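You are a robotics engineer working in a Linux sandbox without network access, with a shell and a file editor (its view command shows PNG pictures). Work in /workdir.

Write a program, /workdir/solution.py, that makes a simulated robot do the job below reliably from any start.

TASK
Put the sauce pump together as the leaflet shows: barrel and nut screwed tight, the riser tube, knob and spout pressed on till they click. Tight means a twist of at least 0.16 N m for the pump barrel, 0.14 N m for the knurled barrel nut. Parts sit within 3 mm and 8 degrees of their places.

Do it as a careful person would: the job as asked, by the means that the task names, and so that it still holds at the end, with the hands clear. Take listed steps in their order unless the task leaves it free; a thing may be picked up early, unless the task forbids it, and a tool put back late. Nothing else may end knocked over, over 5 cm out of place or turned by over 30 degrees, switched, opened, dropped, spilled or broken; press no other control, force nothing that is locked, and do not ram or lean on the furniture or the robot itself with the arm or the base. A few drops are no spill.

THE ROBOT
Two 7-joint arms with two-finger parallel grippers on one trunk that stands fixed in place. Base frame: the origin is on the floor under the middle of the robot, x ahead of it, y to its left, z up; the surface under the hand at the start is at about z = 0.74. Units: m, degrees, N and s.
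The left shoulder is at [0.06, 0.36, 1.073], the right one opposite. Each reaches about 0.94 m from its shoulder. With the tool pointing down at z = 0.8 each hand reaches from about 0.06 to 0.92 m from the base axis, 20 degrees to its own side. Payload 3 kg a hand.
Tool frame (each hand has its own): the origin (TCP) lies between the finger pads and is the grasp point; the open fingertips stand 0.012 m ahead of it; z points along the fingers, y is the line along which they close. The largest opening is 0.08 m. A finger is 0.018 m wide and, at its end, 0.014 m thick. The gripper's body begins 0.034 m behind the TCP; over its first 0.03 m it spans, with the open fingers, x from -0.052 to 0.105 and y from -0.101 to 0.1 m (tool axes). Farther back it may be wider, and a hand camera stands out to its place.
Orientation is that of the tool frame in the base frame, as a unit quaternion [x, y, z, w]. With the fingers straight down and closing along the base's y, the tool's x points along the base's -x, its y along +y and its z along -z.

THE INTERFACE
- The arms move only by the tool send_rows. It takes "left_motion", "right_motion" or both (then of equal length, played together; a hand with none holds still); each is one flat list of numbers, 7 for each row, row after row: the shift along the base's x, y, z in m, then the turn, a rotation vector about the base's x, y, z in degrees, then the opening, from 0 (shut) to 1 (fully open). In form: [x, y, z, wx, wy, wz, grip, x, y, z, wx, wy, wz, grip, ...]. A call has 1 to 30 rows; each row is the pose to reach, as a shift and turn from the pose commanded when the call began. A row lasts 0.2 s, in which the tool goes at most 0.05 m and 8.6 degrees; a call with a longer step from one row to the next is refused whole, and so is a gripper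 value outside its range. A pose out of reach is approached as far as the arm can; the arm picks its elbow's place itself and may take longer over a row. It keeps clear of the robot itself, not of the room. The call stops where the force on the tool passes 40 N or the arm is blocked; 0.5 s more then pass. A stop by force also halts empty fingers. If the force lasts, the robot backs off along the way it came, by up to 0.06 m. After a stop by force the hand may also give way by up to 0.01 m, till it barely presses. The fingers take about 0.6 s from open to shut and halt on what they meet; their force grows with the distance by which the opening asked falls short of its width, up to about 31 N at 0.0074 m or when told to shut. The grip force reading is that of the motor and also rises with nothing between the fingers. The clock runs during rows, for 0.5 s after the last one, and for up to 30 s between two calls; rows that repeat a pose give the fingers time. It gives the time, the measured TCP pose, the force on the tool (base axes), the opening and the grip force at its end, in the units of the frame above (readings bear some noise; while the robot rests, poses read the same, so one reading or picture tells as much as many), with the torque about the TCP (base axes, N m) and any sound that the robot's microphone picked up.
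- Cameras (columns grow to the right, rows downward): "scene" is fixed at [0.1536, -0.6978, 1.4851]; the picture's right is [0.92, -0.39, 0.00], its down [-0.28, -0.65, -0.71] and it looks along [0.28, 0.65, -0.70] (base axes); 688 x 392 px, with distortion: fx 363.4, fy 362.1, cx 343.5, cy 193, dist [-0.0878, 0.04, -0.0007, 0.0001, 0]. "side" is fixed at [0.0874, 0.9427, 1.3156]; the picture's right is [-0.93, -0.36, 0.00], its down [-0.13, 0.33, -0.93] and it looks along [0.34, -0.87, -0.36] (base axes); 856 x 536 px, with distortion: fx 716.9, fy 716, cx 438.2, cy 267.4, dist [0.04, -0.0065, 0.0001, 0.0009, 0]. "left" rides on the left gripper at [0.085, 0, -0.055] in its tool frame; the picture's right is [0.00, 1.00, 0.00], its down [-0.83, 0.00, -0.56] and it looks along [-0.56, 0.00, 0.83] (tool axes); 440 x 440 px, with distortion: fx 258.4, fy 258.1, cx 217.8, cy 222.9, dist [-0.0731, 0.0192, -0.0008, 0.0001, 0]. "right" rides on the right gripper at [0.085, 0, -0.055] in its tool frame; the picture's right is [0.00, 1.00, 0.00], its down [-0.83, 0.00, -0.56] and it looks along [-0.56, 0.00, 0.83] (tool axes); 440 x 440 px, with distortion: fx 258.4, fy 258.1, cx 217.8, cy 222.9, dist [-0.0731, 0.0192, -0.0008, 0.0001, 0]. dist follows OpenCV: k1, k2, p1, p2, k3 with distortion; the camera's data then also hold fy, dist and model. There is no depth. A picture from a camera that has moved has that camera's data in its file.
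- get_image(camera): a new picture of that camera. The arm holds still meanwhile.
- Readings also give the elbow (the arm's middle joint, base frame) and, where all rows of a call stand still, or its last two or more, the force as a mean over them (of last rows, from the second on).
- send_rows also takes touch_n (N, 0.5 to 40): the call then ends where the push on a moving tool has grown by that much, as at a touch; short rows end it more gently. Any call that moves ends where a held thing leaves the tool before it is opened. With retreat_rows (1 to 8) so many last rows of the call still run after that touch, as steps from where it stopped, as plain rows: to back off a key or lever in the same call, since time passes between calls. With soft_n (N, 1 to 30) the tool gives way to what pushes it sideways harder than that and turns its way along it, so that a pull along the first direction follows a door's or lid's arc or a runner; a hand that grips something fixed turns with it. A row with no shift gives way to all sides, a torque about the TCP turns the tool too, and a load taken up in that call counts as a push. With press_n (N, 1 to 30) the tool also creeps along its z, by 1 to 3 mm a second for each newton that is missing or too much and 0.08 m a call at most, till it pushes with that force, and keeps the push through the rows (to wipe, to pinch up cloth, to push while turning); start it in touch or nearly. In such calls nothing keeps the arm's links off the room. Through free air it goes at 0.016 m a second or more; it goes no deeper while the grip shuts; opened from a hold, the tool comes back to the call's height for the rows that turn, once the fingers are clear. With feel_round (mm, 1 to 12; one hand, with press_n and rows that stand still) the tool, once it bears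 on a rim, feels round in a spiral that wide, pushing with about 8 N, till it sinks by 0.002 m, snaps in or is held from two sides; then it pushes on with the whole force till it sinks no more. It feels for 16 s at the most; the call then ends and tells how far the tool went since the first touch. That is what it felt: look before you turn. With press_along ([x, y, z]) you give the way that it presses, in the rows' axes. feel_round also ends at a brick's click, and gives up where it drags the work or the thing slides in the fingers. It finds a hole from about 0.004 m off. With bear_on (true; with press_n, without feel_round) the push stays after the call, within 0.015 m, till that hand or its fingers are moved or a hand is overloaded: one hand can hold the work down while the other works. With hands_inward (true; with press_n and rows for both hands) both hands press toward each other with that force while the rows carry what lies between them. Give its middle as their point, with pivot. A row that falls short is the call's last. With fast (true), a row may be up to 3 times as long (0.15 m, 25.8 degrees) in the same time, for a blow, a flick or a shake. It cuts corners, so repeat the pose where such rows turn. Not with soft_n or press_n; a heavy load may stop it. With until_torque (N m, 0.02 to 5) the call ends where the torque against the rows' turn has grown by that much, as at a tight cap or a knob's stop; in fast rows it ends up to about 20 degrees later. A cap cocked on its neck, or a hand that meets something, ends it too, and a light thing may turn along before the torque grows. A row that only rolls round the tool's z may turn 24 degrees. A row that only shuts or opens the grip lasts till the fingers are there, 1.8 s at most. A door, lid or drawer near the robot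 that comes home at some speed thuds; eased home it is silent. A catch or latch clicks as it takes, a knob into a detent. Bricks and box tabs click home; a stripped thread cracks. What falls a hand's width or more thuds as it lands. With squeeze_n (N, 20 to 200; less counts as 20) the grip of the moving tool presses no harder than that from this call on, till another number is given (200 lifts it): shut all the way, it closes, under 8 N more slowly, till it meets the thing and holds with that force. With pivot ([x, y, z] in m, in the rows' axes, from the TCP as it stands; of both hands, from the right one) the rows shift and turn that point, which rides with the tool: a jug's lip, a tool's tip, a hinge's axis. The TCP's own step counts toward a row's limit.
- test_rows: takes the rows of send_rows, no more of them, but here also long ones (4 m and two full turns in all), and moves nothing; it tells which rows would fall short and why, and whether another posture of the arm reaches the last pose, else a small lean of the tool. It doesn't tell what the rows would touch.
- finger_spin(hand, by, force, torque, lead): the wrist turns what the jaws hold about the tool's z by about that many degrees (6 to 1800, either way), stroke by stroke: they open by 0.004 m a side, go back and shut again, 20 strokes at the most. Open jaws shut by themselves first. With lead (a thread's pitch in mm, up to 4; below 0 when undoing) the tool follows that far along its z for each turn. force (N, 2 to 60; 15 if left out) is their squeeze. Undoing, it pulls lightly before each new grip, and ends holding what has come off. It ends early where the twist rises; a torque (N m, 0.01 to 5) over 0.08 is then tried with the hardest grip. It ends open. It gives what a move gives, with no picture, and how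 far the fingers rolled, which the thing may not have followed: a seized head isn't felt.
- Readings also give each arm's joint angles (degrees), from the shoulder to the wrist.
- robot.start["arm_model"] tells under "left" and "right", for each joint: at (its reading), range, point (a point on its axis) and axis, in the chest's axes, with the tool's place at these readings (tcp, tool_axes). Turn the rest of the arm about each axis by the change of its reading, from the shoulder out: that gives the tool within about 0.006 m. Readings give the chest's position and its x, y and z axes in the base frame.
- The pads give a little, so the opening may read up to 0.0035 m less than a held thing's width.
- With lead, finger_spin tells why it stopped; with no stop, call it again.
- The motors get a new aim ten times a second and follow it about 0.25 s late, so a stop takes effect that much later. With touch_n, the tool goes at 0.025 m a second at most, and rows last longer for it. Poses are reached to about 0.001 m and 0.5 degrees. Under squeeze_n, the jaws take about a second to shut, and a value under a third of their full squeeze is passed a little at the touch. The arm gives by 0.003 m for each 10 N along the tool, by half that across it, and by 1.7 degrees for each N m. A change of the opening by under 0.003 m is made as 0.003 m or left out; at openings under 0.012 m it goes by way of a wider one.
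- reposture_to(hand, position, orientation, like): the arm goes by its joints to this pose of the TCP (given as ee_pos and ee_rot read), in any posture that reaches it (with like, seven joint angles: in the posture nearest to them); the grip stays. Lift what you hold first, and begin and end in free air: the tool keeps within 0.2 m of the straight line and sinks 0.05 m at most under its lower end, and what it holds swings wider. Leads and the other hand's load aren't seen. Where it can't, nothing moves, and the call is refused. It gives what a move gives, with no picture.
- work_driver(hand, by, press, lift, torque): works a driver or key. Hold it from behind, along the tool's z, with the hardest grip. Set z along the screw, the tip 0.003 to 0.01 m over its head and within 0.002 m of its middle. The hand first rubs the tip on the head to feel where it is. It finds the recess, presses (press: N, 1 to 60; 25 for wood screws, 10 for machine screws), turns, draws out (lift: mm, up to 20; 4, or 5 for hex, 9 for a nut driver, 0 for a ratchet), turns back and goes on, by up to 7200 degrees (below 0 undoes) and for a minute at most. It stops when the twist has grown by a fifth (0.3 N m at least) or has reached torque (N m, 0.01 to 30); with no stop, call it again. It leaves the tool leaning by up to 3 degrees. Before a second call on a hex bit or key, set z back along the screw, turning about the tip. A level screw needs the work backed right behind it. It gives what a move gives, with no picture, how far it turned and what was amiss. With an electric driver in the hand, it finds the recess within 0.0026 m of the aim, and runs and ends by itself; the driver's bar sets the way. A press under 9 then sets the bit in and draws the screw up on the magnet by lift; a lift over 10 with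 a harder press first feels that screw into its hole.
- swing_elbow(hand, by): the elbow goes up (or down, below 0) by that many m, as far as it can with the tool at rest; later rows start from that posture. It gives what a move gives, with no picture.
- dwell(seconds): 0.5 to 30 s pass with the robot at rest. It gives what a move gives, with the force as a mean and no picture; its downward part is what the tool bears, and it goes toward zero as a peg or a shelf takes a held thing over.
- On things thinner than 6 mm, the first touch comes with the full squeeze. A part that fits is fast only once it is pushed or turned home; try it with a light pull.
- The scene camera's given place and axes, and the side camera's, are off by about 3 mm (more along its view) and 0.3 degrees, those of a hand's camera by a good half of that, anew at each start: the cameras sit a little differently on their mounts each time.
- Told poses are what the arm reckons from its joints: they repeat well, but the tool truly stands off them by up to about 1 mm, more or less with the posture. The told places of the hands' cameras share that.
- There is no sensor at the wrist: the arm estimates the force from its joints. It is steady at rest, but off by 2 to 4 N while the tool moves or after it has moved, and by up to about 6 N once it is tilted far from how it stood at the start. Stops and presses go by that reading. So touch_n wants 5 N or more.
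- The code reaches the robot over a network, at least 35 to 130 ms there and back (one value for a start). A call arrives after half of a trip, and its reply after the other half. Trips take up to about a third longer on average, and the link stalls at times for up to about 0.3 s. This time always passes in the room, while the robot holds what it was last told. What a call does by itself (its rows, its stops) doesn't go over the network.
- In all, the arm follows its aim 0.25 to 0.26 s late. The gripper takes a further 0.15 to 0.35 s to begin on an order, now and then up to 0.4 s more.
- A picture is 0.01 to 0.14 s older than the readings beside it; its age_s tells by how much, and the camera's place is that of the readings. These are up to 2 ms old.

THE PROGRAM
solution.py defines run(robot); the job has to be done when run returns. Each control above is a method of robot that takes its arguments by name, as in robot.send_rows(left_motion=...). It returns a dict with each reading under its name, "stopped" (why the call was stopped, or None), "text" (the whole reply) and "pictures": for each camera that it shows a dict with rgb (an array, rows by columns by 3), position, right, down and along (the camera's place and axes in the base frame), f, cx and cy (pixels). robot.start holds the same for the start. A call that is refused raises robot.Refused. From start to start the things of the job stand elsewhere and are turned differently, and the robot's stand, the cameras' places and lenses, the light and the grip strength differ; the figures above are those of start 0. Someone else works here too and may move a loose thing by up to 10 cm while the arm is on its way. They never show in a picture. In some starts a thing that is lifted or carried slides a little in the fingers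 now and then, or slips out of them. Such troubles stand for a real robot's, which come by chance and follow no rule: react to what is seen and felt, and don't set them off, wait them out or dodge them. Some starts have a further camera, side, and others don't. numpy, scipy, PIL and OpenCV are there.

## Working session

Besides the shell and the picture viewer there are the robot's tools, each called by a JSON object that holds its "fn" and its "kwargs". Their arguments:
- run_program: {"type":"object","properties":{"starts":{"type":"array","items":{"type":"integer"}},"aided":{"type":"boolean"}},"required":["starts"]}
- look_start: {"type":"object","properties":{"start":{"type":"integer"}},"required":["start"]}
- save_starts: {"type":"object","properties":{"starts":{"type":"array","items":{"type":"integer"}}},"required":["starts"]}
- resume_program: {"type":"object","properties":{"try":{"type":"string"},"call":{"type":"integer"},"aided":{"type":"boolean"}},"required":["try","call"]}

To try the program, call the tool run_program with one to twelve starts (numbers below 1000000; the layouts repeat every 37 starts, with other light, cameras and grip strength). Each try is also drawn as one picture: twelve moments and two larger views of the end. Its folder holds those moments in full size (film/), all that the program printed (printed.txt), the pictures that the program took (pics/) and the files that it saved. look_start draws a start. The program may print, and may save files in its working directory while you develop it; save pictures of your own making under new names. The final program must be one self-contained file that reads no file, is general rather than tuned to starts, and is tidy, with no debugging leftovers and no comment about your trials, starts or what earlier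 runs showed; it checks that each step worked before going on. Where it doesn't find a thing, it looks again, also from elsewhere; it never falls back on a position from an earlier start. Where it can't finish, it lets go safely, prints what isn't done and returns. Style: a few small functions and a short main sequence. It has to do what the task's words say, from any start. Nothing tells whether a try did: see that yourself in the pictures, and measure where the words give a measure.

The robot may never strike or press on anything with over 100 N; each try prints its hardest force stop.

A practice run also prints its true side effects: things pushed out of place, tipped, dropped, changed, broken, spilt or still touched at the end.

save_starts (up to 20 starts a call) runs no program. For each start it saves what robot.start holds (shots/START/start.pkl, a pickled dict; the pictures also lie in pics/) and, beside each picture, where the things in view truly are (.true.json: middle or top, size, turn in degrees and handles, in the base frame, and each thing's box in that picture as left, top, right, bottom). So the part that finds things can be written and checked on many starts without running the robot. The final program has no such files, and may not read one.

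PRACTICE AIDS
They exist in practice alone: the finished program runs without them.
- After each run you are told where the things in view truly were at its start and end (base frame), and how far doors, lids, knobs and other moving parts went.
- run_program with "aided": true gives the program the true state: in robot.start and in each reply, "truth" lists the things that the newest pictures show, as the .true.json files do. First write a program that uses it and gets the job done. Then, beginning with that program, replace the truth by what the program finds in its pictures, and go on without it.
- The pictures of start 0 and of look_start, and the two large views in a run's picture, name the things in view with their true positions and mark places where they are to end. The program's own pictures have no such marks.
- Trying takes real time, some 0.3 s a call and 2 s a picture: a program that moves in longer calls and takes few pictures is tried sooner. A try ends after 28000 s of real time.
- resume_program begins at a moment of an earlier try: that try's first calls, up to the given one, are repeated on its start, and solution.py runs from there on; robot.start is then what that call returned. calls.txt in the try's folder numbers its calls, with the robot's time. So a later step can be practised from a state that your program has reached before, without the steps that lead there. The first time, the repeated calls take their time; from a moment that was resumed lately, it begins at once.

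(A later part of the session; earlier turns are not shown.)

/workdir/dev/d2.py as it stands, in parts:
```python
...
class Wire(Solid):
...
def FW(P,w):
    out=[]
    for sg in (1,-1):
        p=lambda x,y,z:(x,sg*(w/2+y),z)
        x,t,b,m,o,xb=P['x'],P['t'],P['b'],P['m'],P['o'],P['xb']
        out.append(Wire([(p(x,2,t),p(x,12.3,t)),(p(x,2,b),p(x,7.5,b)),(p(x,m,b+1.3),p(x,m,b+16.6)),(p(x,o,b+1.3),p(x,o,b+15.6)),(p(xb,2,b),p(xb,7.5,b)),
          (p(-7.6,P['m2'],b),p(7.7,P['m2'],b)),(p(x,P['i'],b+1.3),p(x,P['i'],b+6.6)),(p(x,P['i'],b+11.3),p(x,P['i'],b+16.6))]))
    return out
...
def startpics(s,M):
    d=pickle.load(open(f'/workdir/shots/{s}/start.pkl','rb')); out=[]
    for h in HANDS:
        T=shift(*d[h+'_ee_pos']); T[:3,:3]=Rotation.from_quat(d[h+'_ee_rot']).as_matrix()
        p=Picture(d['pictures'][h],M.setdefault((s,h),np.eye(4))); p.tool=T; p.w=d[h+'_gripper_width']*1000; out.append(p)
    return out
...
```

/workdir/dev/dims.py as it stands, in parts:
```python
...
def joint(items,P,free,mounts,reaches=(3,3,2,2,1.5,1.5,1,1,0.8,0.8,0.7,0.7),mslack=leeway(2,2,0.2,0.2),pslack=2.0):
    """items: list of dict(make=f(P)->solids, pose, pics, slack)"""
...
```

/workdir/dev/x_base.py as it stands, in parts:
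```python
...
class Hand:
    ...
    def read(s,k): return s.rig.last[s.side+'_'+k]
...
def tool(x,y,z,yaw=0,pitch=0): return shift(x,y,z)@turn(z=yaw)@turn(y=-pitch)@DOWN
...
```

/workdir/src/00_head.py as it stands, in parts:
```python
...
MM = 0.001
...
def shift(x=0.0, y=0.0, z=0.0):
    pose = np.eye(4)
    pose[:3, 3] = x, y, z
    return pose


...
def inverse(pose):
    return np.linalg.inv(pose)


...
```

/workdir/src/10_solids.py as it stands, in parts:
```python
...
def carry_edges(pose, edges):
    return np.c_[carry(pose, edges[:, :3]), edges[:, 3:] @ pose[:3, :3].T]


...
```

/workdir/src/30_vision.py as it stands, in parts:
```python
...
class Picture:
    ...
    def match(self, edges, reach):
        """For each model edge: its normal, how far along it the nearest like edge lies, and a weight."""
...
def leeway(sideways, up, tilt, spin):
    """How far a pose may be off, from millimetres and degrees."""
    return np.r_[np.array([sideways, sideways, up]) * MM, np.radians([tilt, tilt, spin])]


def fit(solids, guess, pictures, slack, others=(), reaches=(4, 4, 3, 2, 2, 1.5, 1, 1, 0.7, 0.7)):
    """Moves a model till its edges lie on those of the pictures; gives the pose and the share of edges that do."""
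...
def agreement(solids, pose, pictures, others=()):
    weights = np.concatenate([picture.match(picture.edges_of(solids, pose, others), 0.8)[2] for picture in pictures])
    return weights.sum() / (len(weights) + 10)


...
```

View /tmp/a.png

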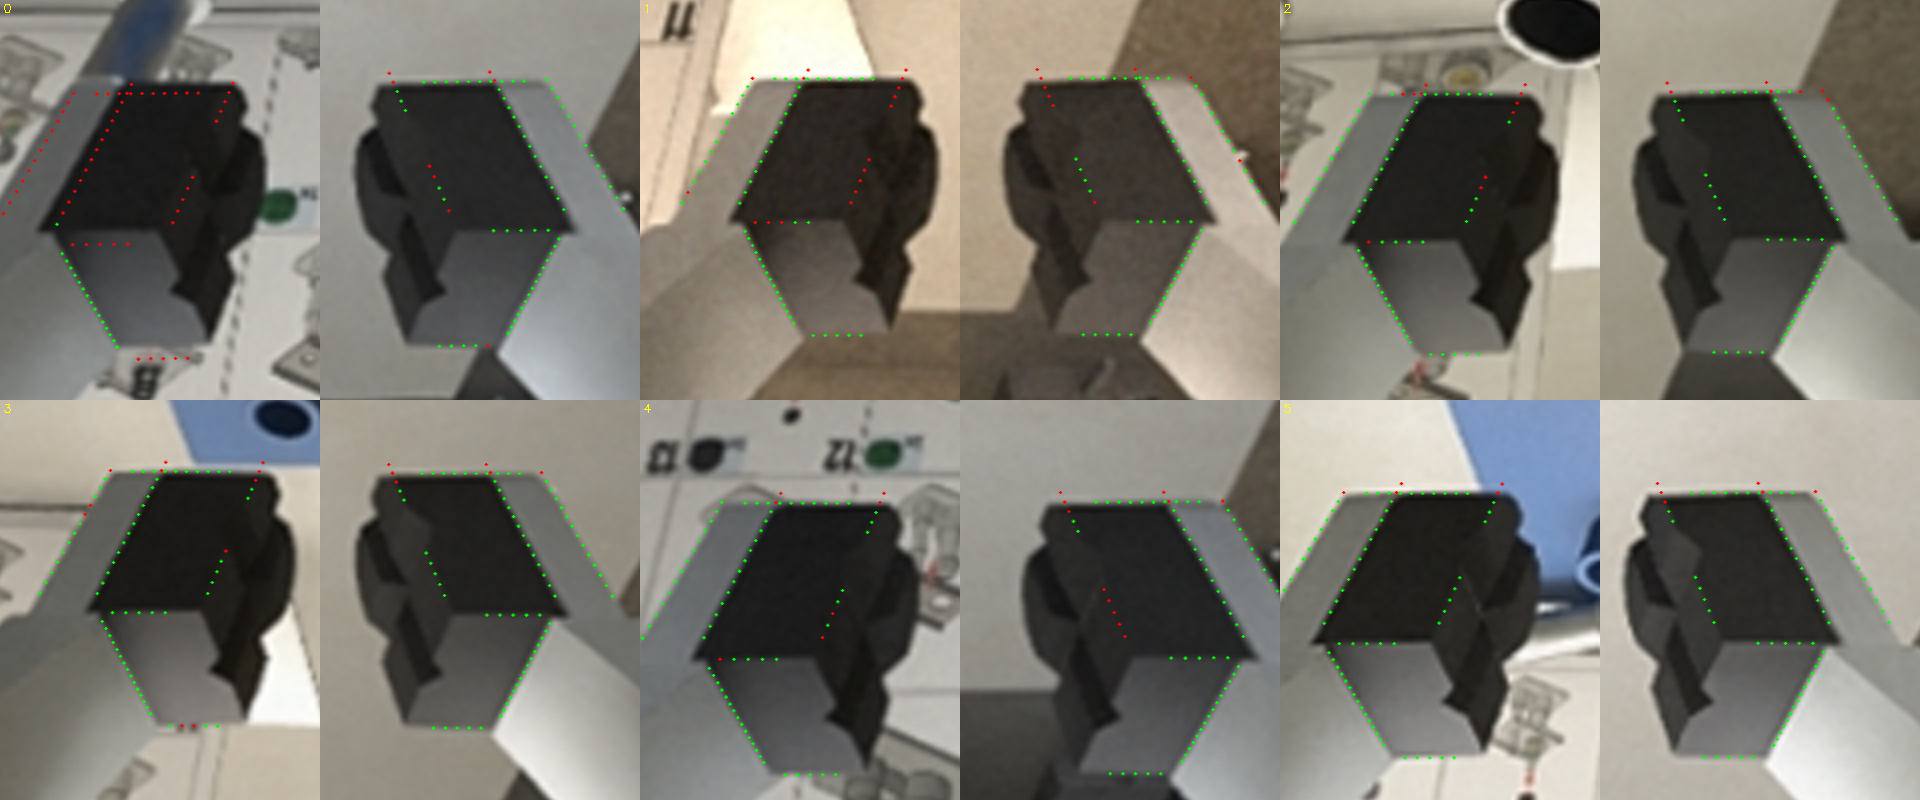

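```bash
cd /workdir; cat > dev/d3.py <<'E'
__name__='x'; exec(open('/workdir/dev/d2.py').read())
M={}; pics=[p for s in range(40) for p in startpics(s,M)]
rel=[inverse(p.tool)@p.told for p in pics]
Rm=Rotation.from_matrix([r[:3,:3] for r in rel]); m=Rm.mean(); print(m.as_matrix().round(4), np.degrees(np.arctan2(-m.as_matrix()[0,2],m.as_matrix()[2,2])), (m.inv()*Rm).as_rotvec(degrees=True).std(0))
print([(round(p.focal,1),*p.centre) for p in pics[:8]])
N=shift(0.085,0,-0.055); N[:3,:3]=m.as_matrix()
P=dict(x=8.42,t=9.81,b=-5.19,m=9.07,o=13.93,xb=-9.16,m2=8.19,i=-0.3)
for p in pics: p.told=p.tool@N
items=[dict(make=lambda P:FW(P,80),pose=p.tool,pics=[p],slack=leeway(1.7,1.7,0.15,0.15)) for p in pics]
joint(items,P,[],{},reaches=(3,3,2,2))
P=joint(items,P,list(P),{},pslack=0.7)
off=np.array([(inverse(p.tool)@i['pose'])[:3,3] for p,i in zip(pics,items)])*1000; print(off.mean(0),off.std(0))
print(np.round([agreement(FW(P,80),i['pose'],i['pics']) for i in items],2))
E
python3 dev/d3.py
```

```text
[[ 1.000e-04 -8.267e-01 -5.626e-01]
 [ 1.000e+00  1.000e-04  0.000e+00]
 [ 0.000e+00 -5.626e-01  8.267e-01]] 34.236901070431394 [0.06223212 0.05174436 0.05548216]
[(258.4, np.float64(217.8), np.float64(222.9)), (258.4, np.float64(217.8), np.float64(222.9)), (258.4, np.float64(217.8), np.float64(222.9)), (258.4, np.float64(217.8), np.float64(222.9)), (258.4, np.float64(217.8), np.float64(222.9)), (258.4, np.float64(217.8), np.float64(222.9)), (258.4, np.float64(217.8), np.float64(222.9)), (258.4, np.float64(217.8), np.float64(222.9))]

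x=8.43(0.33) t=9.77(0.30) b=-5.14(0.25) m=9.06(0.21) o=13.91(0.23) xb=-9.13(0.39) m2=8.17(0.20) i=-0.28(0.17)
[ 0.44443985  0.07328798 -0.10963303] [1.26834451 0.99022586 1.41812896]
[0.47 0.79 0.71 0.7  0.74 0.44 0.76 0.79 0.72 0.79 0.8  0.8  0.75 0.73
 0.74 0.78 0.44 0.73 0.69 0.75 0.72 0.45 0.67 0.77 0.72 0.46 0.73 0.77
 0.72 0.78 0.36 0.77 0.22 0.72 0.71 0.25 0.77 0.45 0.76 0.83 0.69 0.73
 0.41 0.75 0.45 0.79 0.25 0.78 0.41 0.46 0.17 0.46 0.72 0.77 0.41 0.77
 0.68 0.78 0.66 0.78 0.46 0.77 0.73 0.74 0.63 0.44 0.66 0.77 0.73 0.7
 0.72 0.42 0.43 0.78 0.72 0.73 0.78 0.81 0.67 0.8 ]
```

```bash
cd /workdir; cat > dev/d3.py <<'E'
__name__='x'; exec(open('/workdir/dev/d2.py').read())
def FW(P,w):
    out=[]
    for sg in (1,-1):
        p=lambda x,y,z:(x,sg*(w/2+y),z)
        x,t,b,m,o,xb=8.7,P['t'],P['b'],P['m'],P['o'],-8.7
        out.append(Wire([(p(x,1,t),p(x,12.3,t)),(p(x,2,b),p(x,7.5,b)),(p(x,m,-4),p(x+P['dm'],m,8.6)),(p(x,o,-4),p(x+P['do'],o,8.6)),(p(xb,1.5,P['b2']),p(xb,7,P['b2'])),
          (p(-7.6,P['m2'],b),p(7.7,P['m3'],b))]))
    return out
M={}; pics=[p for s in range(40) for p in startpics(s,M)]
P=dict(t=10,b=-5,m=9.06,o=13.91,m2=8.17,m3=8.17,b2=-5.5,dm=0,do=0)
sl=leeway(1.5,1.5,0.1,0.1)
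for it in range(2):
    items=[]
    for p in pics:
        W=FW(P,80); c=[p.tool@shift(*np.array(d)*MM) for d in itertools.product(np.arange(-4,4.1,1),np.arange(-3,3.1,1),(-2,0,2))]
        e=np.vstack([w.edges for w in W]); sc=[p.match(carry_edges(T,e),1.5)[2].sum() for T in c]
        T,s=max((fit(W,c[i],[p],sl,reaches=(2,1.5,1,1,0.7,0.7)) for i in np.argsort(sc)[-3:]),key=lambda r:r[1])
        items.append(dict(make=lambda P:FW(P,80),pose=T,pics=[p],slack=leeway(2,2,0.05,0.05)))
    P=joint(items,P,list(P),{},pslack=0.7,reaches=(1,1,0.7,0.7))
    off=np.array([(inverse(p.tool)@i['pose'])[:3,3] for p,i in zip(pics,items)])*1000; print(off.mean(0),off.std(0))
print(np.round([agreement(FW(P,80),i['pose'],i['pics']) for i in items],2)); print(off[:2],off[74:76])
E
python3 dev/d3.py
```

```text
t=9.83(0.24) b=-5.02(0.22) m=9.12(0.13) o=13.99(0.15) m2=8.20(0.13) m3=8.17(0.13) b2=-5.10(0.21) dm=-0.13(0.09) do=-0.18(0.09)
[ 0.54947115 -0.13110138 -0.51845295] [1.85276596 1.61636218 1.72500301]
t=9.83(0.24) b=-5.02(0.22) m=9.12(0.13) o=14.00(0.15) m2=8.21(0.13) m3=8.18(0.13) b2=-5.09(0.21) dm=-0.13(0.09) do=-0.18(0.09)
[ 0.57627877 -0.11858109 -0.53374345] [1.91165566 1.59611684 1.76313381]
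[0.81 0.84 0.83 0.77 0.82 0.83 0.82 0.84 0.84 0.82 0.85 0.85 0.84 0.8
 0.83 0.83 0.82 0.79 0.78 0.78 0.81 0.82 0.78 0.82 0.81 0.84 0.82 0.84
 0.84 0.79 0.46 0.8  0.47 0.51 0.85 0.48 0.82 0.51 0.83 0.87 0.78 0.79
 0.81 0.82 0.84 0.85 0.81 0.83 0.84 0.85 0.82 0.84 0.79 0.82 0.54 0.65
 0.78 0.82 0.75 0.83 0.84 0.84 0.84 0.79 0.74 0.83 0.77 0.82 0.79 0.73
 0.79 0.54 0.82 0.81 0.8  0.79 0.84 0.86 0.76 0.82]
[[ 1.73029435 -0.94281044 -1.08455517]
 [-0.36504902  1.4436576  -0.70227165]] [[ 2.95648348  0.49079181  1.42537707]
 [-0.15626739  0.64052823 -2.41034921]]
```

```bash
cd /workdir; ls; ls src dev runs; cat src/00_head.py src/10_solids.py
```

```text
dev
pics
runs
shots
solution.py
src
start0
dev:
base0.py
d1.py
d2.py
d3.py
dims.py
mk.sh
pc.py
pk.py
rect.py
shapes0.py
sheet.py
truth.py
x1.py
x2.py
x3.py
x_base.py

runs:
002_start1
004_start0
005_start0
005_start1
005_start2
005_start29
005_start3
005_start37
005_start8
006_start0
007_start0
008_start0
009_start0
010_start0
011_start0

src:
00_head.py
10_solids.py
20_parts.py
30_vision.py
"""Assembles the sauce pump in the order of its leaflet.

Every part has a solid model. The hand cameras find a part by fitting the model's
edges to their pictures; the same models serve to choose grasps that touch nothing else.
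Poses are 4 x 4 matrices in the base frame, in metres.
"""
import itertools

import cv2
import numpy as np
from scipy.spatial import cKDTree
from scipy.spatial.transform import Rotation

MM = 0.001
TABLE_Z = 0.74
BOARD_Z = TABLE_Z + 13 * MM
HANDS = ("left", "right")


class Trouble(Exception):
    """A step could not be done."""


# ---------------------------------------------------------------- poses

def shift(x=0.0, y=0.0, z=0.0):
    pose = np.eye(4)
    pose[:3, 3] = x, y, z
    return pose


def turn(x=0.0, y=0.0, z=0.0):
    """The turn by a rotation vector in degrees."""
    pose = np.eye(4)
    pose[:3, :3] = cv2.Rodrigues(np.radians([x, y, z]))[0]
    return pose


def inverse(pose):
    return np.linalg.inv(pose)


def carry(pose, points):
    return np.asarray(points) @ pose[:3, :3].T + pose[:3, 3]


def rotation_vector(pose):
    return Rotation.from_matrix(pose[:3, :3]).as_rotvec(degrees=True)


def unit(v):
    return v / (np.linalg.norm(v, axis=-1, keepdims=True) + 1e-12)


def angle(a, b):
    return np.degrees(np.arccos(np.clip(unit(np.asarray(a, float)) @ unit(np.asarray(b, float)), -1, 1)))


def swing(a, b):
    """The shortest turn that takes direction a to direction b."""
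    axis = np.cross(a, b)
    if np.linalg.norm(axis) < 1e-9:
        axis = np.cross(a, [0.6, 0.8, 0.01])
    return turn(*unit(axis) * angle(a, b))


def about(point, motion):
    """The motion, taken about the point instead of the origin."""
    return shift(*point) @ motion @ shift(*-np.asarray(point))


def heading(pose):
    return np.degrees(np.arctan2(pose[1, 0], pose[0, 0]))


UP = np.array([0.0, 0.0, 1.0])
DOWN = turn(y=180)


# ---------------------------------------------------------------- solids

def circle(radius, z, centre=(0, 0), spacing=2 * MM):
    """Points and tangents of a level circle."""
    a = np.linspace(0, 2 * np.pi, max(10, int(2 * np.pi * radius / spacing)), endpoint=False)
    c, s = np.cos(a), np.sin(a)
    return np.c_[centre[0] + radius * c, centre[1] + radius * s, z + 0 * a, -s, c, 0 * a]


def segment(a, b, spacing=2 * MM):
    """Points and tangents of a straight edge."""
    a, b = np.asarray(a, float), np.asarray(b, float)
    count = max(1, int(np.linalg.norm(b - a) / spacing))
    share = (np.arange(count)[:, None] + 0.5) / count
    return np.c_[a + share * (b - a), np.tile(unit(b - a), (count, 1))]


def carry_edges(pose, edges):
    return np.c_[carry(pose, edges[:, :3]), edges[:, 3:] @ pose[:3, :3].T]


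def within_planes(start, way, low, high):
    """The stretch of each ray that lies between two planes."""
    way = np.where(abs(way) < 1e-9, 1e-9, way)
    a, b = (low - start) / way, (high - start) / way
    return np.minimum(a, b), np.maximum(a, b)


def within_cylinder(start, way, radius):
    """The stretch of each ray that lies in an upright, endless cylinder."""
    a = (way ** 2).sum(1) + 1e-12
    middle = -(start * way).sum(1) / a
    half = np.sqrt(np.maximum(middle ** 2 - ((start ** 2).sum(1) - radius ** 2) / a, 0))
    return middle - half, middle + half


class Solid:
    """A box or cylinder with upright holes, in its own frame. Subclasses take millimetres."""
    frame, holes, radius = np.eye(4), (), None

    def hides(self, start, way, reach):
        """Which rays pass through the material."""
        inset = 0.25 * MM
        near, far = within_planes(start, way, self.low + inset, self.high - inset)
        near, far = np.maximum(near.max(1), 0), np.minimum(far.min(1), reach)
        if self.radius:
            enter, leave = within_cylinder(start[:, :2], way[:, :2], self.radius - inset)
            near, far = np.maximum(near, enter), np.minimum(far, leave)
        length = far - near
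        for x, y, r in self.holes:
            enter, leave = within_cylinder(start[:, :2] - (x, y), way[:, :2], r + inset)
            length = length - np.maximum(np.minimum(far, leave) - np.maximum(near, enter), 0)
        return length > 1e-5

    def distance(self, points):
        """Distance from the surface, below zero inside; holes count as filled."""
        gap = np.maximum(self.low - points, points - self.high)
        if self.radius:
            gap = np.stack([np.hypot(points[..., 0], points[..., 1]) - self.radius, gap[..., 2]], -1)
        return np.linalg.norm(np.maximum(gap, 0), axis=-1) + np.minimum(gap.max(-1), 0)

    def outline(self, eye):
        return self.edges


class Box(Solid):
    def __init__(self, low, high, holes=(), corner=0, spacing=2, drawn=True):
        self.low, self.high, self.holes = np.array(low) * MM, np.array(high) * MM, np.array(holes) * MM
        edges = [np.zeros((0, 6))]
        for axis, i, j in itertools.product(range(2 if corner else 3), range(2), range(2)) if drawn else ():
            a = np.where(np.roll([0, i, j], axis), self.high, self.low)
            b = np.where(np.roll([1, i, j], axis), self.high, self.low)
            edges.append(segment(a + np.eye(3)[axis] * corner * MM, b - np.eye(3)[axis] * corner * MM, spacing * MM))
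        edges += [circle(r, z, (x, y)) for x, y, r in self.holes for z in (self.low[2], self.high[2])]
        self.edges = np.vstack(edges)


class Tube(Solid):
    """A cylinder or cone from z0 to z1; rims tells which of its ends show as edges."""

    def __init__(self, radius, z0, z1, bore=0, top=None, y=0, rims=(0, 1)):
        self.radii, self.ends = np.array([radius, top or radius]) * MM, np.array([z0, z1]) * MM
        self.radius, self.frame = self.radii.min(), shift(y=y * MM)
        self.low, self.high = np.r_[-self.radii.max(), -self.radii.max(), z0 * MM], np.r_[self.radii.max(), self.radii.max(), z1 * MM]
        self.holes = [(0, 0, bore * MM)] if bore else ()
        self.edges = np.vstack([np.zeros((0, 6))] + [circle(r, self.ends[i]) for i in rims for r in (self.radii[i], bore * MM) if r])

    def outline(self, eye):
        (r0, r1), (z0, z1) = self.radii, self.ends
        ratio = (r0 + (r1 - r0) * (eye[2] - z0) / (z1 - z0)) / (np.hypot(eye[0], eye[1]) + 1e-9)
        if abs(ratio) >= 1:
            return self.edges
        sides = np.arctan2(eye[1], eye[0]) + np.arccos(ratio) * np.array([1, -1])
        return np.vstack([self.edges] + [segment((r0 * np.cos(a), r0 * np.sin(a), z0), (r1 * np.cos(a), r1 * np.sin(a), z1))
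                                         for a in sides])


def pipe(a, b, radius, rims=()):
    """A rod between two points."""
    a, b = np.array(a, float), np.array(b, float)
    tube = Tube(radius, 0, np.linalg.norm(b - a), rims=rims)
    tube.frame = shift(*a * MM) @ swing(UP, b - a)
    return tube


class Ball(Tube):
    def __init__(self, radius):
        super().__init__(radius, 0, 2 * radius)

    def hides(self, start, way, reach):
        offset = start - UP * self.radius
        nearest = np.clip(-(offset * way).sum(1), 0, reach)
        return np.linalg.norm(offset + nearest[:, None] * way, axis=1) < self.radius - 0.25 * MM

    def outline(self, eye):
        offset = eye - UP * self.radius
        ratio = self.radius / np.linalg.norm(offset)
        rim = circle(self.radius * np.sqrt(1 - ratio ** 2), self.radius * ratio, spacing=MM)
        return carry_edges(shift(z=self.radius) @ swing(UP, offset), rim)


class Coil(Tube):
    def __init__(self, radius, wire, height, turns):
        super().__init__(radius, 0, height)
        self.wire, middle = wire * MM, (radius - wire) * MM
        a = np.linspace(0, 2 * np.pi * turns, int(30 * turns))
        self.path = np.c_[middle * np.cos(a), middle * np.sin(a), np.linspace(wire, height - wire, len(a)) * MM]
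        self.tangents = unit(np.gradient(self.path, axis=0))

    def hides(self, start, way, reach):
        return np.zeros(len(start), bool)

    def outline(self, eye):
        aside = self.wire * unit(np.cross(self.tangents, eye - self.path))
        return np.vstack([np.c_[self.path + aside, self.tangents], np.c_[self.path - aside, self.tangents]])


def hidden(points, eye, bodies):
    """Which points the bodies, as (solids, pose) pairs, hide from the eye."""
    reach = np.linalg.norm(eye - points, axis=1)
    way, covered = (eye - points) / reach[:, None], np.zeros(len(points), bool)
    for solids, pose in bodies:
        for solid in solids:
            back = inverse(pose @ solid.frame)
            covered |= solid.hides(carry(back, points), way @ back[:3, :3].T, reach)
    return covered


def visible_edges(solids, pose, eye, others=()):
    """Points and tangents of the edges that the eye sees, in the base frame."""
    frames = [pose @ solid.frame for solid in solids]
    edges = np.vstack([carry_edges(frame, solid.outline(carry(inverse(frame), eye))) for solid, frame in zip(solids, frames)])
    return edges[~hidden(edges[:, :3], eye, [(solids, pose), *others])]
```

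```bash
cd /workdir; cat src/20_parts.py src/30_vision.py
```

```text
# ---------------------------------------------------------------- the parts, in millimetres, each from the middle of its foot

SOCKET_GAP = 66.3
SHAPES = {
    "block": [Box((-50, -99.2, 0), (50, 50.8, 5.5), corner=12), Box((-8.8, -49, 5.5), (8.8, -26, 23.3)),
              Tube(26.8, 5.5, 28.5, 12.7), Tube(26.8, 28.5, 48, 22.1, rims=(1,)),
              Tube(17, 5.5, 27.5, 9.8, y=-SOCKET_GAP), Tube(17, 27.5, 48, 12.7, y=-SOCKET_GAP, rims=(1,))],
    "large ball": [Ball(11)],
    "small ball": [Ball(8)],
    "seal": [Tube(20.2, 0, 5.6, 17.3)],
    "barrel": [Tube(19.9, 0, 70, 16.8, rims=(0,)), Tube(25.9, 70, 73, 0), Tube(20, 73, 89, 16.8)],
    "riser": [Tube(10.9, 0, 76), Tube(15.9, 76, 79.5), Tube(10.9, 79.5, 125), Tube(6.8, 125, 137, 4.7)],
    "lid": [Box((-48.2, -104.2, 0), (48.2, 45.8, 2.5), [(0, 0, 20.8), (0, -SOCKET_GAP, 11.8)]),
            Box((-50.7, -104.2, 0), (-48.2, 45.8, 13.7)), Box((48.2, -104.2, 0), (50.7, 45.8, 13.7))],
    "spring": [Coil(16, 1.2, 55, 8)],
    "plunger": [Tube(16.4, 0, 12.3), Tube(6.9, 12.3, 96), Tube(3.9, 96, 107.5)],
    "nut": [Tube(24.8, 0, 18, 7.4)],
    "yellow collar": [Tube(14.9, 0, 12, 7.5)],
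    "green collar": [Tube(14.9, 0, 12, 7.5)],
    "knob": [Tube(18.9, 0, 18), Tube(18.9, 18, 24, top=13, rims=(1,))],
    "spout": [Tube(11.9, 0, 24, 7.8, rims=(0,)), Tube(11.9, 24, 28, top=8), pipe((-11, 0, 20.1), (-73, 0, 28.8), 5.6),
              pipe((-73, 0, 28.8), (-84, 0, 21.7), 5.6), pipe((-84, 0, 21.7), (-84.5, 0, 6.7), 5.6, rims=(1,))],
}


# ---------------------------------------------------------------- seeing

def edge_points(image):
    """Sub-pixel places, normals and strengths of a colour picture's edges."""
    smooth = cv2.GaussianBlur(np.sqrt(image + 20) * 22, (0, 0), 0.8)
    gx, gy = (cv2.Scharr(smooth, cv2.CV_32F, dx, 1 - dx) / 32 for dx in (1, 0))
    a, b = (gx * gx - gy * gy).mean(2), 2 * (gx * gy).mean(2)
    strength, direction = np.sqrt(np.hypot(a, b)), np.arctan2(b, a) / 2
    nx, ny = np.cos(direction), np.sin(direction)
    v, u = np.indices(strength.shape, np.float32)
    ahead, behind = (cv2.remap(strength, u + s * nx, v + s * ny, cv2.INTER_CUBIC) for s in (1, -1))
    floor = max(1.2, 3 * np.percentile(strength, 35))
    peak = (strength > floor) & (strength >= ahead) & (strength > behind)
    offset = (ahead - behind)[peak] / (2 * (2 * strength - ahead - behind)[peak])
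    normals = np.c_[nx[peak], ny[peak]]
    return np.c_[u[peak], v[peak]] + offset[:, None] * normals, normals, np.minimum(strength[peak] / (2 * floor), 1)


def doubled(normals):
    """Directions with twice the angle, so that opposite ones are alike."""
    return np.stack([normals[..., 0] ** 2 - normals[..., 1] ** 2, 2 * normals[..., 0] * normals[..., 1]], -1)


class Picture:
    """An undistorted picture with its edges. mount is the shared correction of the camera's told place."""
    TWIST = 3.0

    def __init__(self, data, mount, blockers=()):
        self.focal, self.centre = data["f"], np.array([data["cx"], data["cy"]])
        lens = np.array([[data["f"], 0, data["cx"]], [0, data.get("fy", data["f"]), data["cy"]], [0, 0, 1]])
        ideal = np.array([[data["f"], 0, data["cx"]], [0, data["f"], data["cy"]], [0, 0, 1]])
        self.size = np.array(data["rgb"].shape[1::-1])
        maps = cv2.initUndistortRectifyMap(lens, np.array(data.get("dist", np.zeros(5)), float), None, ideal, tuple(self.size), cv2.CV_32FC1)
        self.image = cv2.remap(data["rgb"].astype(np.float32), *maps, cv2.INTER_CUBIC, borderMode=cv2.BORDER_REPLICATE).clip(0, 255)
        self.told = shift(*data["position"])
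        self.told[:3, :3] = Rotation.from_matrix(np.c_[data["right"], data["down"], data["along"]]).as_matrix()
        self.mount, self.blockers = mount, list(blockers)
        self.points, self.normals, self.strengths = edge_points(self.image)
        self.tree = cKDTree(np.c_[self.points, self.TWIST * doubled(self.normals)])

    @property
    def pose(self):
        return self.told @ self.mount

    def project(self, points):
        local = carry(inverse(self.pose), points)
        return self.focal * local[..., :2] / np.maximum(local[..., 2:], 1e-3) + self.centre

    def shows(self, pixels, margin=3):
        return ((pixels > margin) & (pixels < self.size - 1 - margin)).all(-1)

    def rays(self, pixels):
        return unit(np.c_[(pixels - self.centre) / self.focal, np.ones(len(pixels))] @ self.pose[:3, :3].T)

    def draw(self, edges):
        """Pixels and picture normals of edges."""
        pixels = self.project(edges[..., :3])
        along = unit(self.project(edges[..., :3] + 1e-4 * edges[..., 3:]) - pixels)
        return pixels, along[..., ::-1] * (1, -1)

    def edges_of(self, solids, pose, others=()):
        edges = visible_edges(solids, pose, self.pose[:3, 3], [*self.blockers, *others])
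        return edges[self.shows(self.project(edges[:, :3]))]

    def match(self, edges, reach):
        """For each model edge: its normal, how far along it the nearest like edge lies, and a weight."""
        pixels, normals = self.draw(edges)
        _, nearest = self.tree.query(np.c_[pixels, self.TWIST * doubled(normals)])
        offset = self.points[nearest] - pixels
        across = (offset * normals).sum(1)
        aside = np.maximum(np.sqrt(np.maximum((offset ** 2).sum(1) - across ** 2, 0)) - 1, 0)
        skew = 1 - (self.normals[nearest] * normals).sum(1) ** 2
        weight = self.strengths[nearest] * np.exp(-(across ** 2 + aside ** 2) / (2 * reach ** 2) - skew / 0.1)
        return normals, across, weight

    def slopes(self, points, normals):
        """Pixels along the normal for each metre that a point moves."""
        local = carry(inverse(self.pose), points)
        depth = local[:, 2:]
        return self.focal / depth * np.c_[normals, -(normals * local[:, :2]).sum(1, keepdims=True) / depth] @ self.pose[:3, :3].T


def nudge(step):
    return shift(*step[:3]) @ turn(*np.degrees(step[3:]))


def leeway(sideways, up, tilt, spin):
    """How far a pose may be off, from millimetres and degrees."""
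    return np.r_[np.array([sideways, sideways, up]) * MM, np.radians([tilt, tilt, spin])]


def fit(solids, guess, pictures, slack, others=(), reaches=(4, 4, 3, 2, 2, 1.5, 1, 1, 0.7, 0.7)):
    """Moves a model till its edges lie on those of the pictures; gives the pose and the share of edges that do."""
    middle = carry(guess, middle_of(solids))
    pose, total = guess, np.zeros(6)
    for index, reach in enumerate(reaches):
        if index % 3 == 0:
            own = [carry_edges(inverse(pose), picture.edges_of(solids, pose, others)) for picture in pictures]
        stiffness, pull = np.diag(slack ** -2), -total / slack ** 2
        for picture, edges in zip(pictures, own):
            edges = carry_edges(pose, edges)
            normals, across, weight = picture.match(edges, reach)
            slope = picture.slopes(edges[:, :3], normals)
            rows = np.c_[slope, np.cross(edges[:, :3] - middle - total[:3], slope)]
            stiffness, pull = stiffness + 0.3 * (rows.T * weight) @ rows, pull + 0.3 * (rows.T * weight) @ across
        step = np.linalg.solve(stiffness, pull)
        pose, total = about(middle + total[:3], nudge(step)) @ pose, total + step
    return pose, agreement(solids, pose, pictures, others)


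def agreement(solids, pose, pictures, others=()):
    weights = np.concatenate([picture.match(picture.edges_of(solids, pose, others), 0.8)[2] for picture in pictures])
    return weights.sum() / (len(weights) + 10)


def middle_of(solids):
    corners = np.vstack([carry(solid.frame, [solid.low, solid.high]) for solid in solids])
    return (corners.min(0) + corners.max(0)) / 2
```

```bash
cd /workdir; cat dev/x_base.py dev/mk.sh dev/x1.py dev/truth.py dev/pc.py dev/pk.py; cat dev/d3.py
```

```text
import pickle
def fingers(w):
    w=w*500
    return [Box((-11,w-1,-40),(11,w+16,13),drawn=False),Box((-11,-w-16,-40),(11,-w+1,13),drawn=False),Box((-32,-102,-100),(32,102,-33),drawn=False),Box((-13,w+4,-40),(13,w+30,-10),drawn=False),Box((-13,-w-30,-40),(13,-w-4,-10),drawn=False)]
class Rig:
    def __init__(s,robot):
        s.r=robot; s.last=robot.start; s.truth={}; s.note(robot.start)
        s.hands={h:Hand(s,h) for h in HANDS}
    def note(s,r):
        for t in r.get('truth') or []: s.truth[t['name']]=t
        s.seen=r.get('truth')
    def call(s,name,**k):
        s.last=getattr(s.r,name)(**k); return s.last
    def tell(s,*names):
        for t in s.seen or []:
            if any(n in t['name'] for n in names): print('   T',t['name'],t['centre'],t['yaw'],t['tilt'],t['foot_top_z'])
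class Hand:
    def __init__(s,rig,side):
        s.rig,s.side=rig,side; s.grip=min(1,s.read('gripper_width')/0.08); s.mount=np.eye(4)
        if s.read('gripper_force')>5: s.grip=0
        s.aim=s.pose
    def read(s,k): return s.rig.last[s.side+'_'+k]
    @property
    def pose(s):
        T=shift(*s.read('ee_pos')); T[:3,:3]=Rotation.from_quat(s.read('ee_rot')).as_matrix(); return T
    def say(s,tag=''):
        r=s.rig.last; extra=[l for l in r['text'].split('\n') if not l.startswith(('left','right','chest','clock'))]
        print(tag,np.round(s.pose[:3,3],4),'F',s.read('contact_force'),'M',s.read('wrist_torque'),'w',s.read('gripper_width'),s.read('gripper_force'),extra)
    def rows(s,rows,**k):
        return s.rig.call('send_rows',**{s.side+'_motion':[float(x) for r in rows for x in r]},**k)
    def move(s,goal,step=0.035,**k):
        while True:
            d=goal[:3,3]-s.aim[:3,3]; w=rotation_vector(goal@inverse(s.aim))
            n=int(max(1,np.ceil(np.linalg.norm(d)/step),np.ceil(np.linalg.norm(w)/8))); m=min(n,30)
            r=s.rows([[*(d*i/n),*(w*i/n),s.grip] for i in range(1,m+1)],**k)
            s.aim=s.pose if r['stopped'] or 'press_n' in k else shift(*d*m/n)@about(s.aim[:3,3],turn(*w*m/n))@s.aim
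            if r['stopped'] and not k: s.say('STOP')
            if n<=30 or r['stopped']: return r
    def exact(s,goal):
        s.move(goal,step=0.008); s.rig.call('dwell',seconds=0.5)
        e=goal@inverse(s.pose); err=goal[:3,3]-s.pose[:3,3]
        if np.linalg.norm(err)>0.0004: print('  err',np.round(err*1000,1),np.round(rotation_vector(e),2)); s.aim=s.pose; s.move(goal)
    def by(s,x=0,y=0,z=0,**k): return s.move(shift(x,y,z)@s.aim,**k)
    def jaws(s,w,**k):
        s.grip=w/0.08; return s.rows([[0,0,0,0,0,0,s.grip]],**k)
    def over(s,goal,z):
        p=s.aim.copy()
        if p[2,3]<z: p[2,3]=z; s.move(p)
        g=goal.copy(); g[2,3]=max(z,g[2,3]); s.move(g); s.move(goal)
    def pic(s,name=None):
        r=s.rig.r.get_image(camera=s.side); d=r['pictures'][s.side]; s.rig.note(r)
        if name: pickle.dump({**d,'truth':r.get('truth'),'read':{k:v for k,v in s.rig.last.items() if k not in('pictures','arm_model')}},open(name+'.pkl','wb'))
        return Picture(d,s.mount,[(fingers(s.read('gripper_width')),s.pose)])
    def view(s,target,dist,yaw,pitch,name=None,z=1.0):
        T=tool(0,0,0,yaw,pitch); T[:3,3]=np.array(target)-carry(T,np.array([-0.42,0,0.907])*dist+[0.085,0,-0.055])
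        s.over(T,z); return s.pic(name)
def tool(x,y,z,yaw=0,pitch=0): return shift(x,y,z)@turn(z=yaw)@turn(y=-pitch)@DOWN
def tpose(t,dy=0): return shift(*t['centre'][:2],t['foot_top_z'][0])@turn(z=t['yaw']+90)@shift(y=dy)
REST=leeway(3,0.3,0.1,3)
#!/bin/bash
cd /workdir; cat src/00_head.py src/10_solids.py src/20_parts.py src/30_vision.py dev/x_base.py $@ > solution.py
def run(robot):
    g=Rig(robot); L,R=g.hands['left'],g.hands['right']; T=dict(g.truth)
    L.mount[:3,3]=np.array([2.0,0.2,0.2])*MM; R.mount[:3,3]=np.array([0.45,0.6,-0.8])*MM
    R.move(tool(0.45,-0.48,1.05))
    B=tpose(T['valve block'],0.0242); b=B[:3,3]
    ps=[L.view(b+[0,-0.03,0.04],0.17,y,0,f'blk{y}') for y in (0,-90)]
    B,sc=fit(SHAPES['block'],B,ps,REST); print('block',B[:3,3],heading(B),sc)
    big=carry(B,[0,0,0.048]); small=carry(B,[0,-0.0663,0.048])
    def grab(name,p,open_,yaw=0,shut=0):
        L.grip=open_/0.08; L.over(tool(*(p+[0,0,0.04]),yaw),0.95); L.pic('pre_'+name); L.exact(tool(*p,yaw)); L.jaws(shut); L.say('grip '+name); L.by(z=0.05); L.say('lift'); return L.pic('held_'+name)
    off=np.array([-0.0003,0.0015,0])
    for n,r,dst in (('large valve ball',0.011,big),('small valve ball',0.008,small)):
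        grab(n.split()[0],np.array(T[n]['centre'])+off+[0,0,0.008],0.04); g.tell(n)
        L.over(tool(*(dst+[0,0,0.0135])),0.93); L.pic('at_'+n.split()[0]); g.tell(n); L.jaws(2*r+0.006); L.say('drop'); L.by(z=0.06); L.pic('after_'+n.split()[0]); g.tell(n,'block')
    S=tpose(T['barrel seal']); S,sc=fit(SHAPES['seal'],S,[L.view(S[:3,3],0.15,0,0,'seal0')],REST); print('seal',S[:3,3],sc)
    grab('seal',np.r_[S[:2,3],0.761+0.002+0.012],0.055,shut=0.037); g.tell('seal')
    L.over(tool(*(big+[0,0,0.02])),0.93); L.exact(tool(*(big+[0,0,0.0125]))); L.pic('at_seal'); g.tell('seal'); L.say(); L.jaws(0.048); L.say('drop'); L.by(z=0.06); L.pic('after_seal'); g.tell('seal','block','ball')
    S=tpose(T['pump barrel']); S,sc=fit(SHAPES['barrel'],S,[L.view(S[:3,3]+[0,0,0.06],0.19,y,0,f'bar{y}') for y in (0,-60)],REST); print('barrel',S[:3,3],sc)
    grab('barrel',np.r_[S[:2,3],0.753+0.075+0.012],0.06); g.tell('pump barrel')
    L.over(tool(*(big+[0,0,0.087+0.006])),0.99); L.pic('at_barrel'); L.say('above')
    L.by(z=-0.03,touch_n=6); L.say('touch'); L.pic('in_barrel'); g.tell('pump barrel','seal','block')
    for i in range(4):
        g.call('finger_spin',hand='left',by=360,force=30,torque=0.25,lead=3); L.say('spin'); L.pic(); g.tell('pump barrel','seal','block')
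import json,glob,collections
def truth(s):
    out=[]
    for f in glob.glob(f'/workdir/shots/{s}/pics/*.true.json'):
        for t in json.load(open(f))['things']:
            if not any(o['name']==t['name'] and o['centre']==t['centre'] for o in out): out.append(t)
    return out
if __name__=='__main__':
    by=collections.defaultdict(list)
    import os
    for s in range(40):
        if not os.path.exists(f'/workdir/shots/{s}'): continue
        for t in truth(s): by[t['name']].append((s,t))
    for n,l in by.items():
        print(n, l[0][1]['size'])
        last=None
        for s,t in l:
            k=(t['centre'],t['yaw'],t['tilt'],t['foot_top_z'])
            if k!=last: print('  ',s,*k)
            last=k
import pickle,sys,cv2,glob
sys.path.insert(0,'/workdir/dev')
from sheet import sheet
# pc.py cols scale x0 x1 y0 y1 names...
D=sorted(glob.glob('/workdir/runs/*'))[-1]
cols,scale=int(sys.argv[1]),float(sys.argv[2]); x0,x1,y0,y1=map(int,sys.argv[3:7])
ims=[cv2.cvtColor(pickle.load(open(f'{D}/{n}.pkl','rb'))['rgb'],cv2.COLOR_RGB2BGR)[y0:y1,x0:x1] for n in sys.argv[7:]]
sheet(ims,'/tmp/a.png',cols,scale,sys.argv[7:])
import pickle,sys,cv2,glob
sys.path.insert(0,'/workdir/dev')
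from sheet import sheet
out,cols,scale=sys.argv[1],int(sys.argv[2]),float(sys.argv[3])
ims=[];labs=[]
for f in sys.argv[4:]:
    p=pickle.load(open(f,'rb')); ims.append(cv2.cvtColor(p['rgb'],cv2.COLOR_RGB2BGR)[:400]); labs.append(f.split('/')[-1])
sheet(ims,out,cols,scale,labs)
__name__='x'; exec(open('/workdir/dev/d2.py').read())
def FW(P,w):
    out=[]
    for sg in (1,-1):
        p=lambda x,y,z:(x,sg*(w/2+y),z)
        x,t,b,m,o,xb=8.7,P['t'],P['b'],P['m'],P['o'],-8.7
        out.append(Wire([(p(x,1,t),p(x,12.3,t)),(p(x,2,b),p(x,7.5,b)),(p(x,m,-4),p(x+P['dm'],m,8.6)),(p(x,o,-4),p(x+P['do'],o,8.6)),(p(xb,1.5,P['b2']),p(xb,7,P['b2'])),
          (p(-7.6,P['m2'],b),p(7.7,P['m3'],b))]))
    return out
M={}; pics=[p for s in range(40) for p in startpics(s,M)]
P=dict(t=10,b=-5,m=9.06,o=13.91,m2=8.17,m3=8.17,b2=-5.5,dm=0,do=0)
sl=leeway(1.5,1.5,0.1,0.1)
for it in range(2):
    items=[]
    for p in pics:
        W=FW(P,80); c=[p.tool@shift(*np.array(d)*MM) for d in itertools.product(np.arange(-4,4.1,1),np.arange(-3,3.1,1),(-2,0,2))]
        e=np.vstack([w.edges for w in W]); sc=[p.match(carry_edges(T,e),1.5)[2].sum() for T in c]
        T,s=max((fit(W,c[i],[p],sl,reaches=(2,1.5,1,1,0.7,0.7)) for i in np.argsort(sc)[-3:]),key=lambda r:r[1])
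        items.append(dict(make=lambda P:FW(P,80),pose=T,pics=[p],slack=leeway(2,2,0.05,0.05)))
    P=joint(items,P,list(P),{},pslack=0.7,reaches=(1,1,0.7,0.7))
    off=np.array([(inverse(p.tool)@i['pose'])[:3,3] for p,i in zip(pics,items)])*1000; print(off.mean(0),off.std(0))
print(np.round([agreement(FW(P,80),i['pose'],i['pics']) for i in items],2)); print(off[:2],off[74:76])
```

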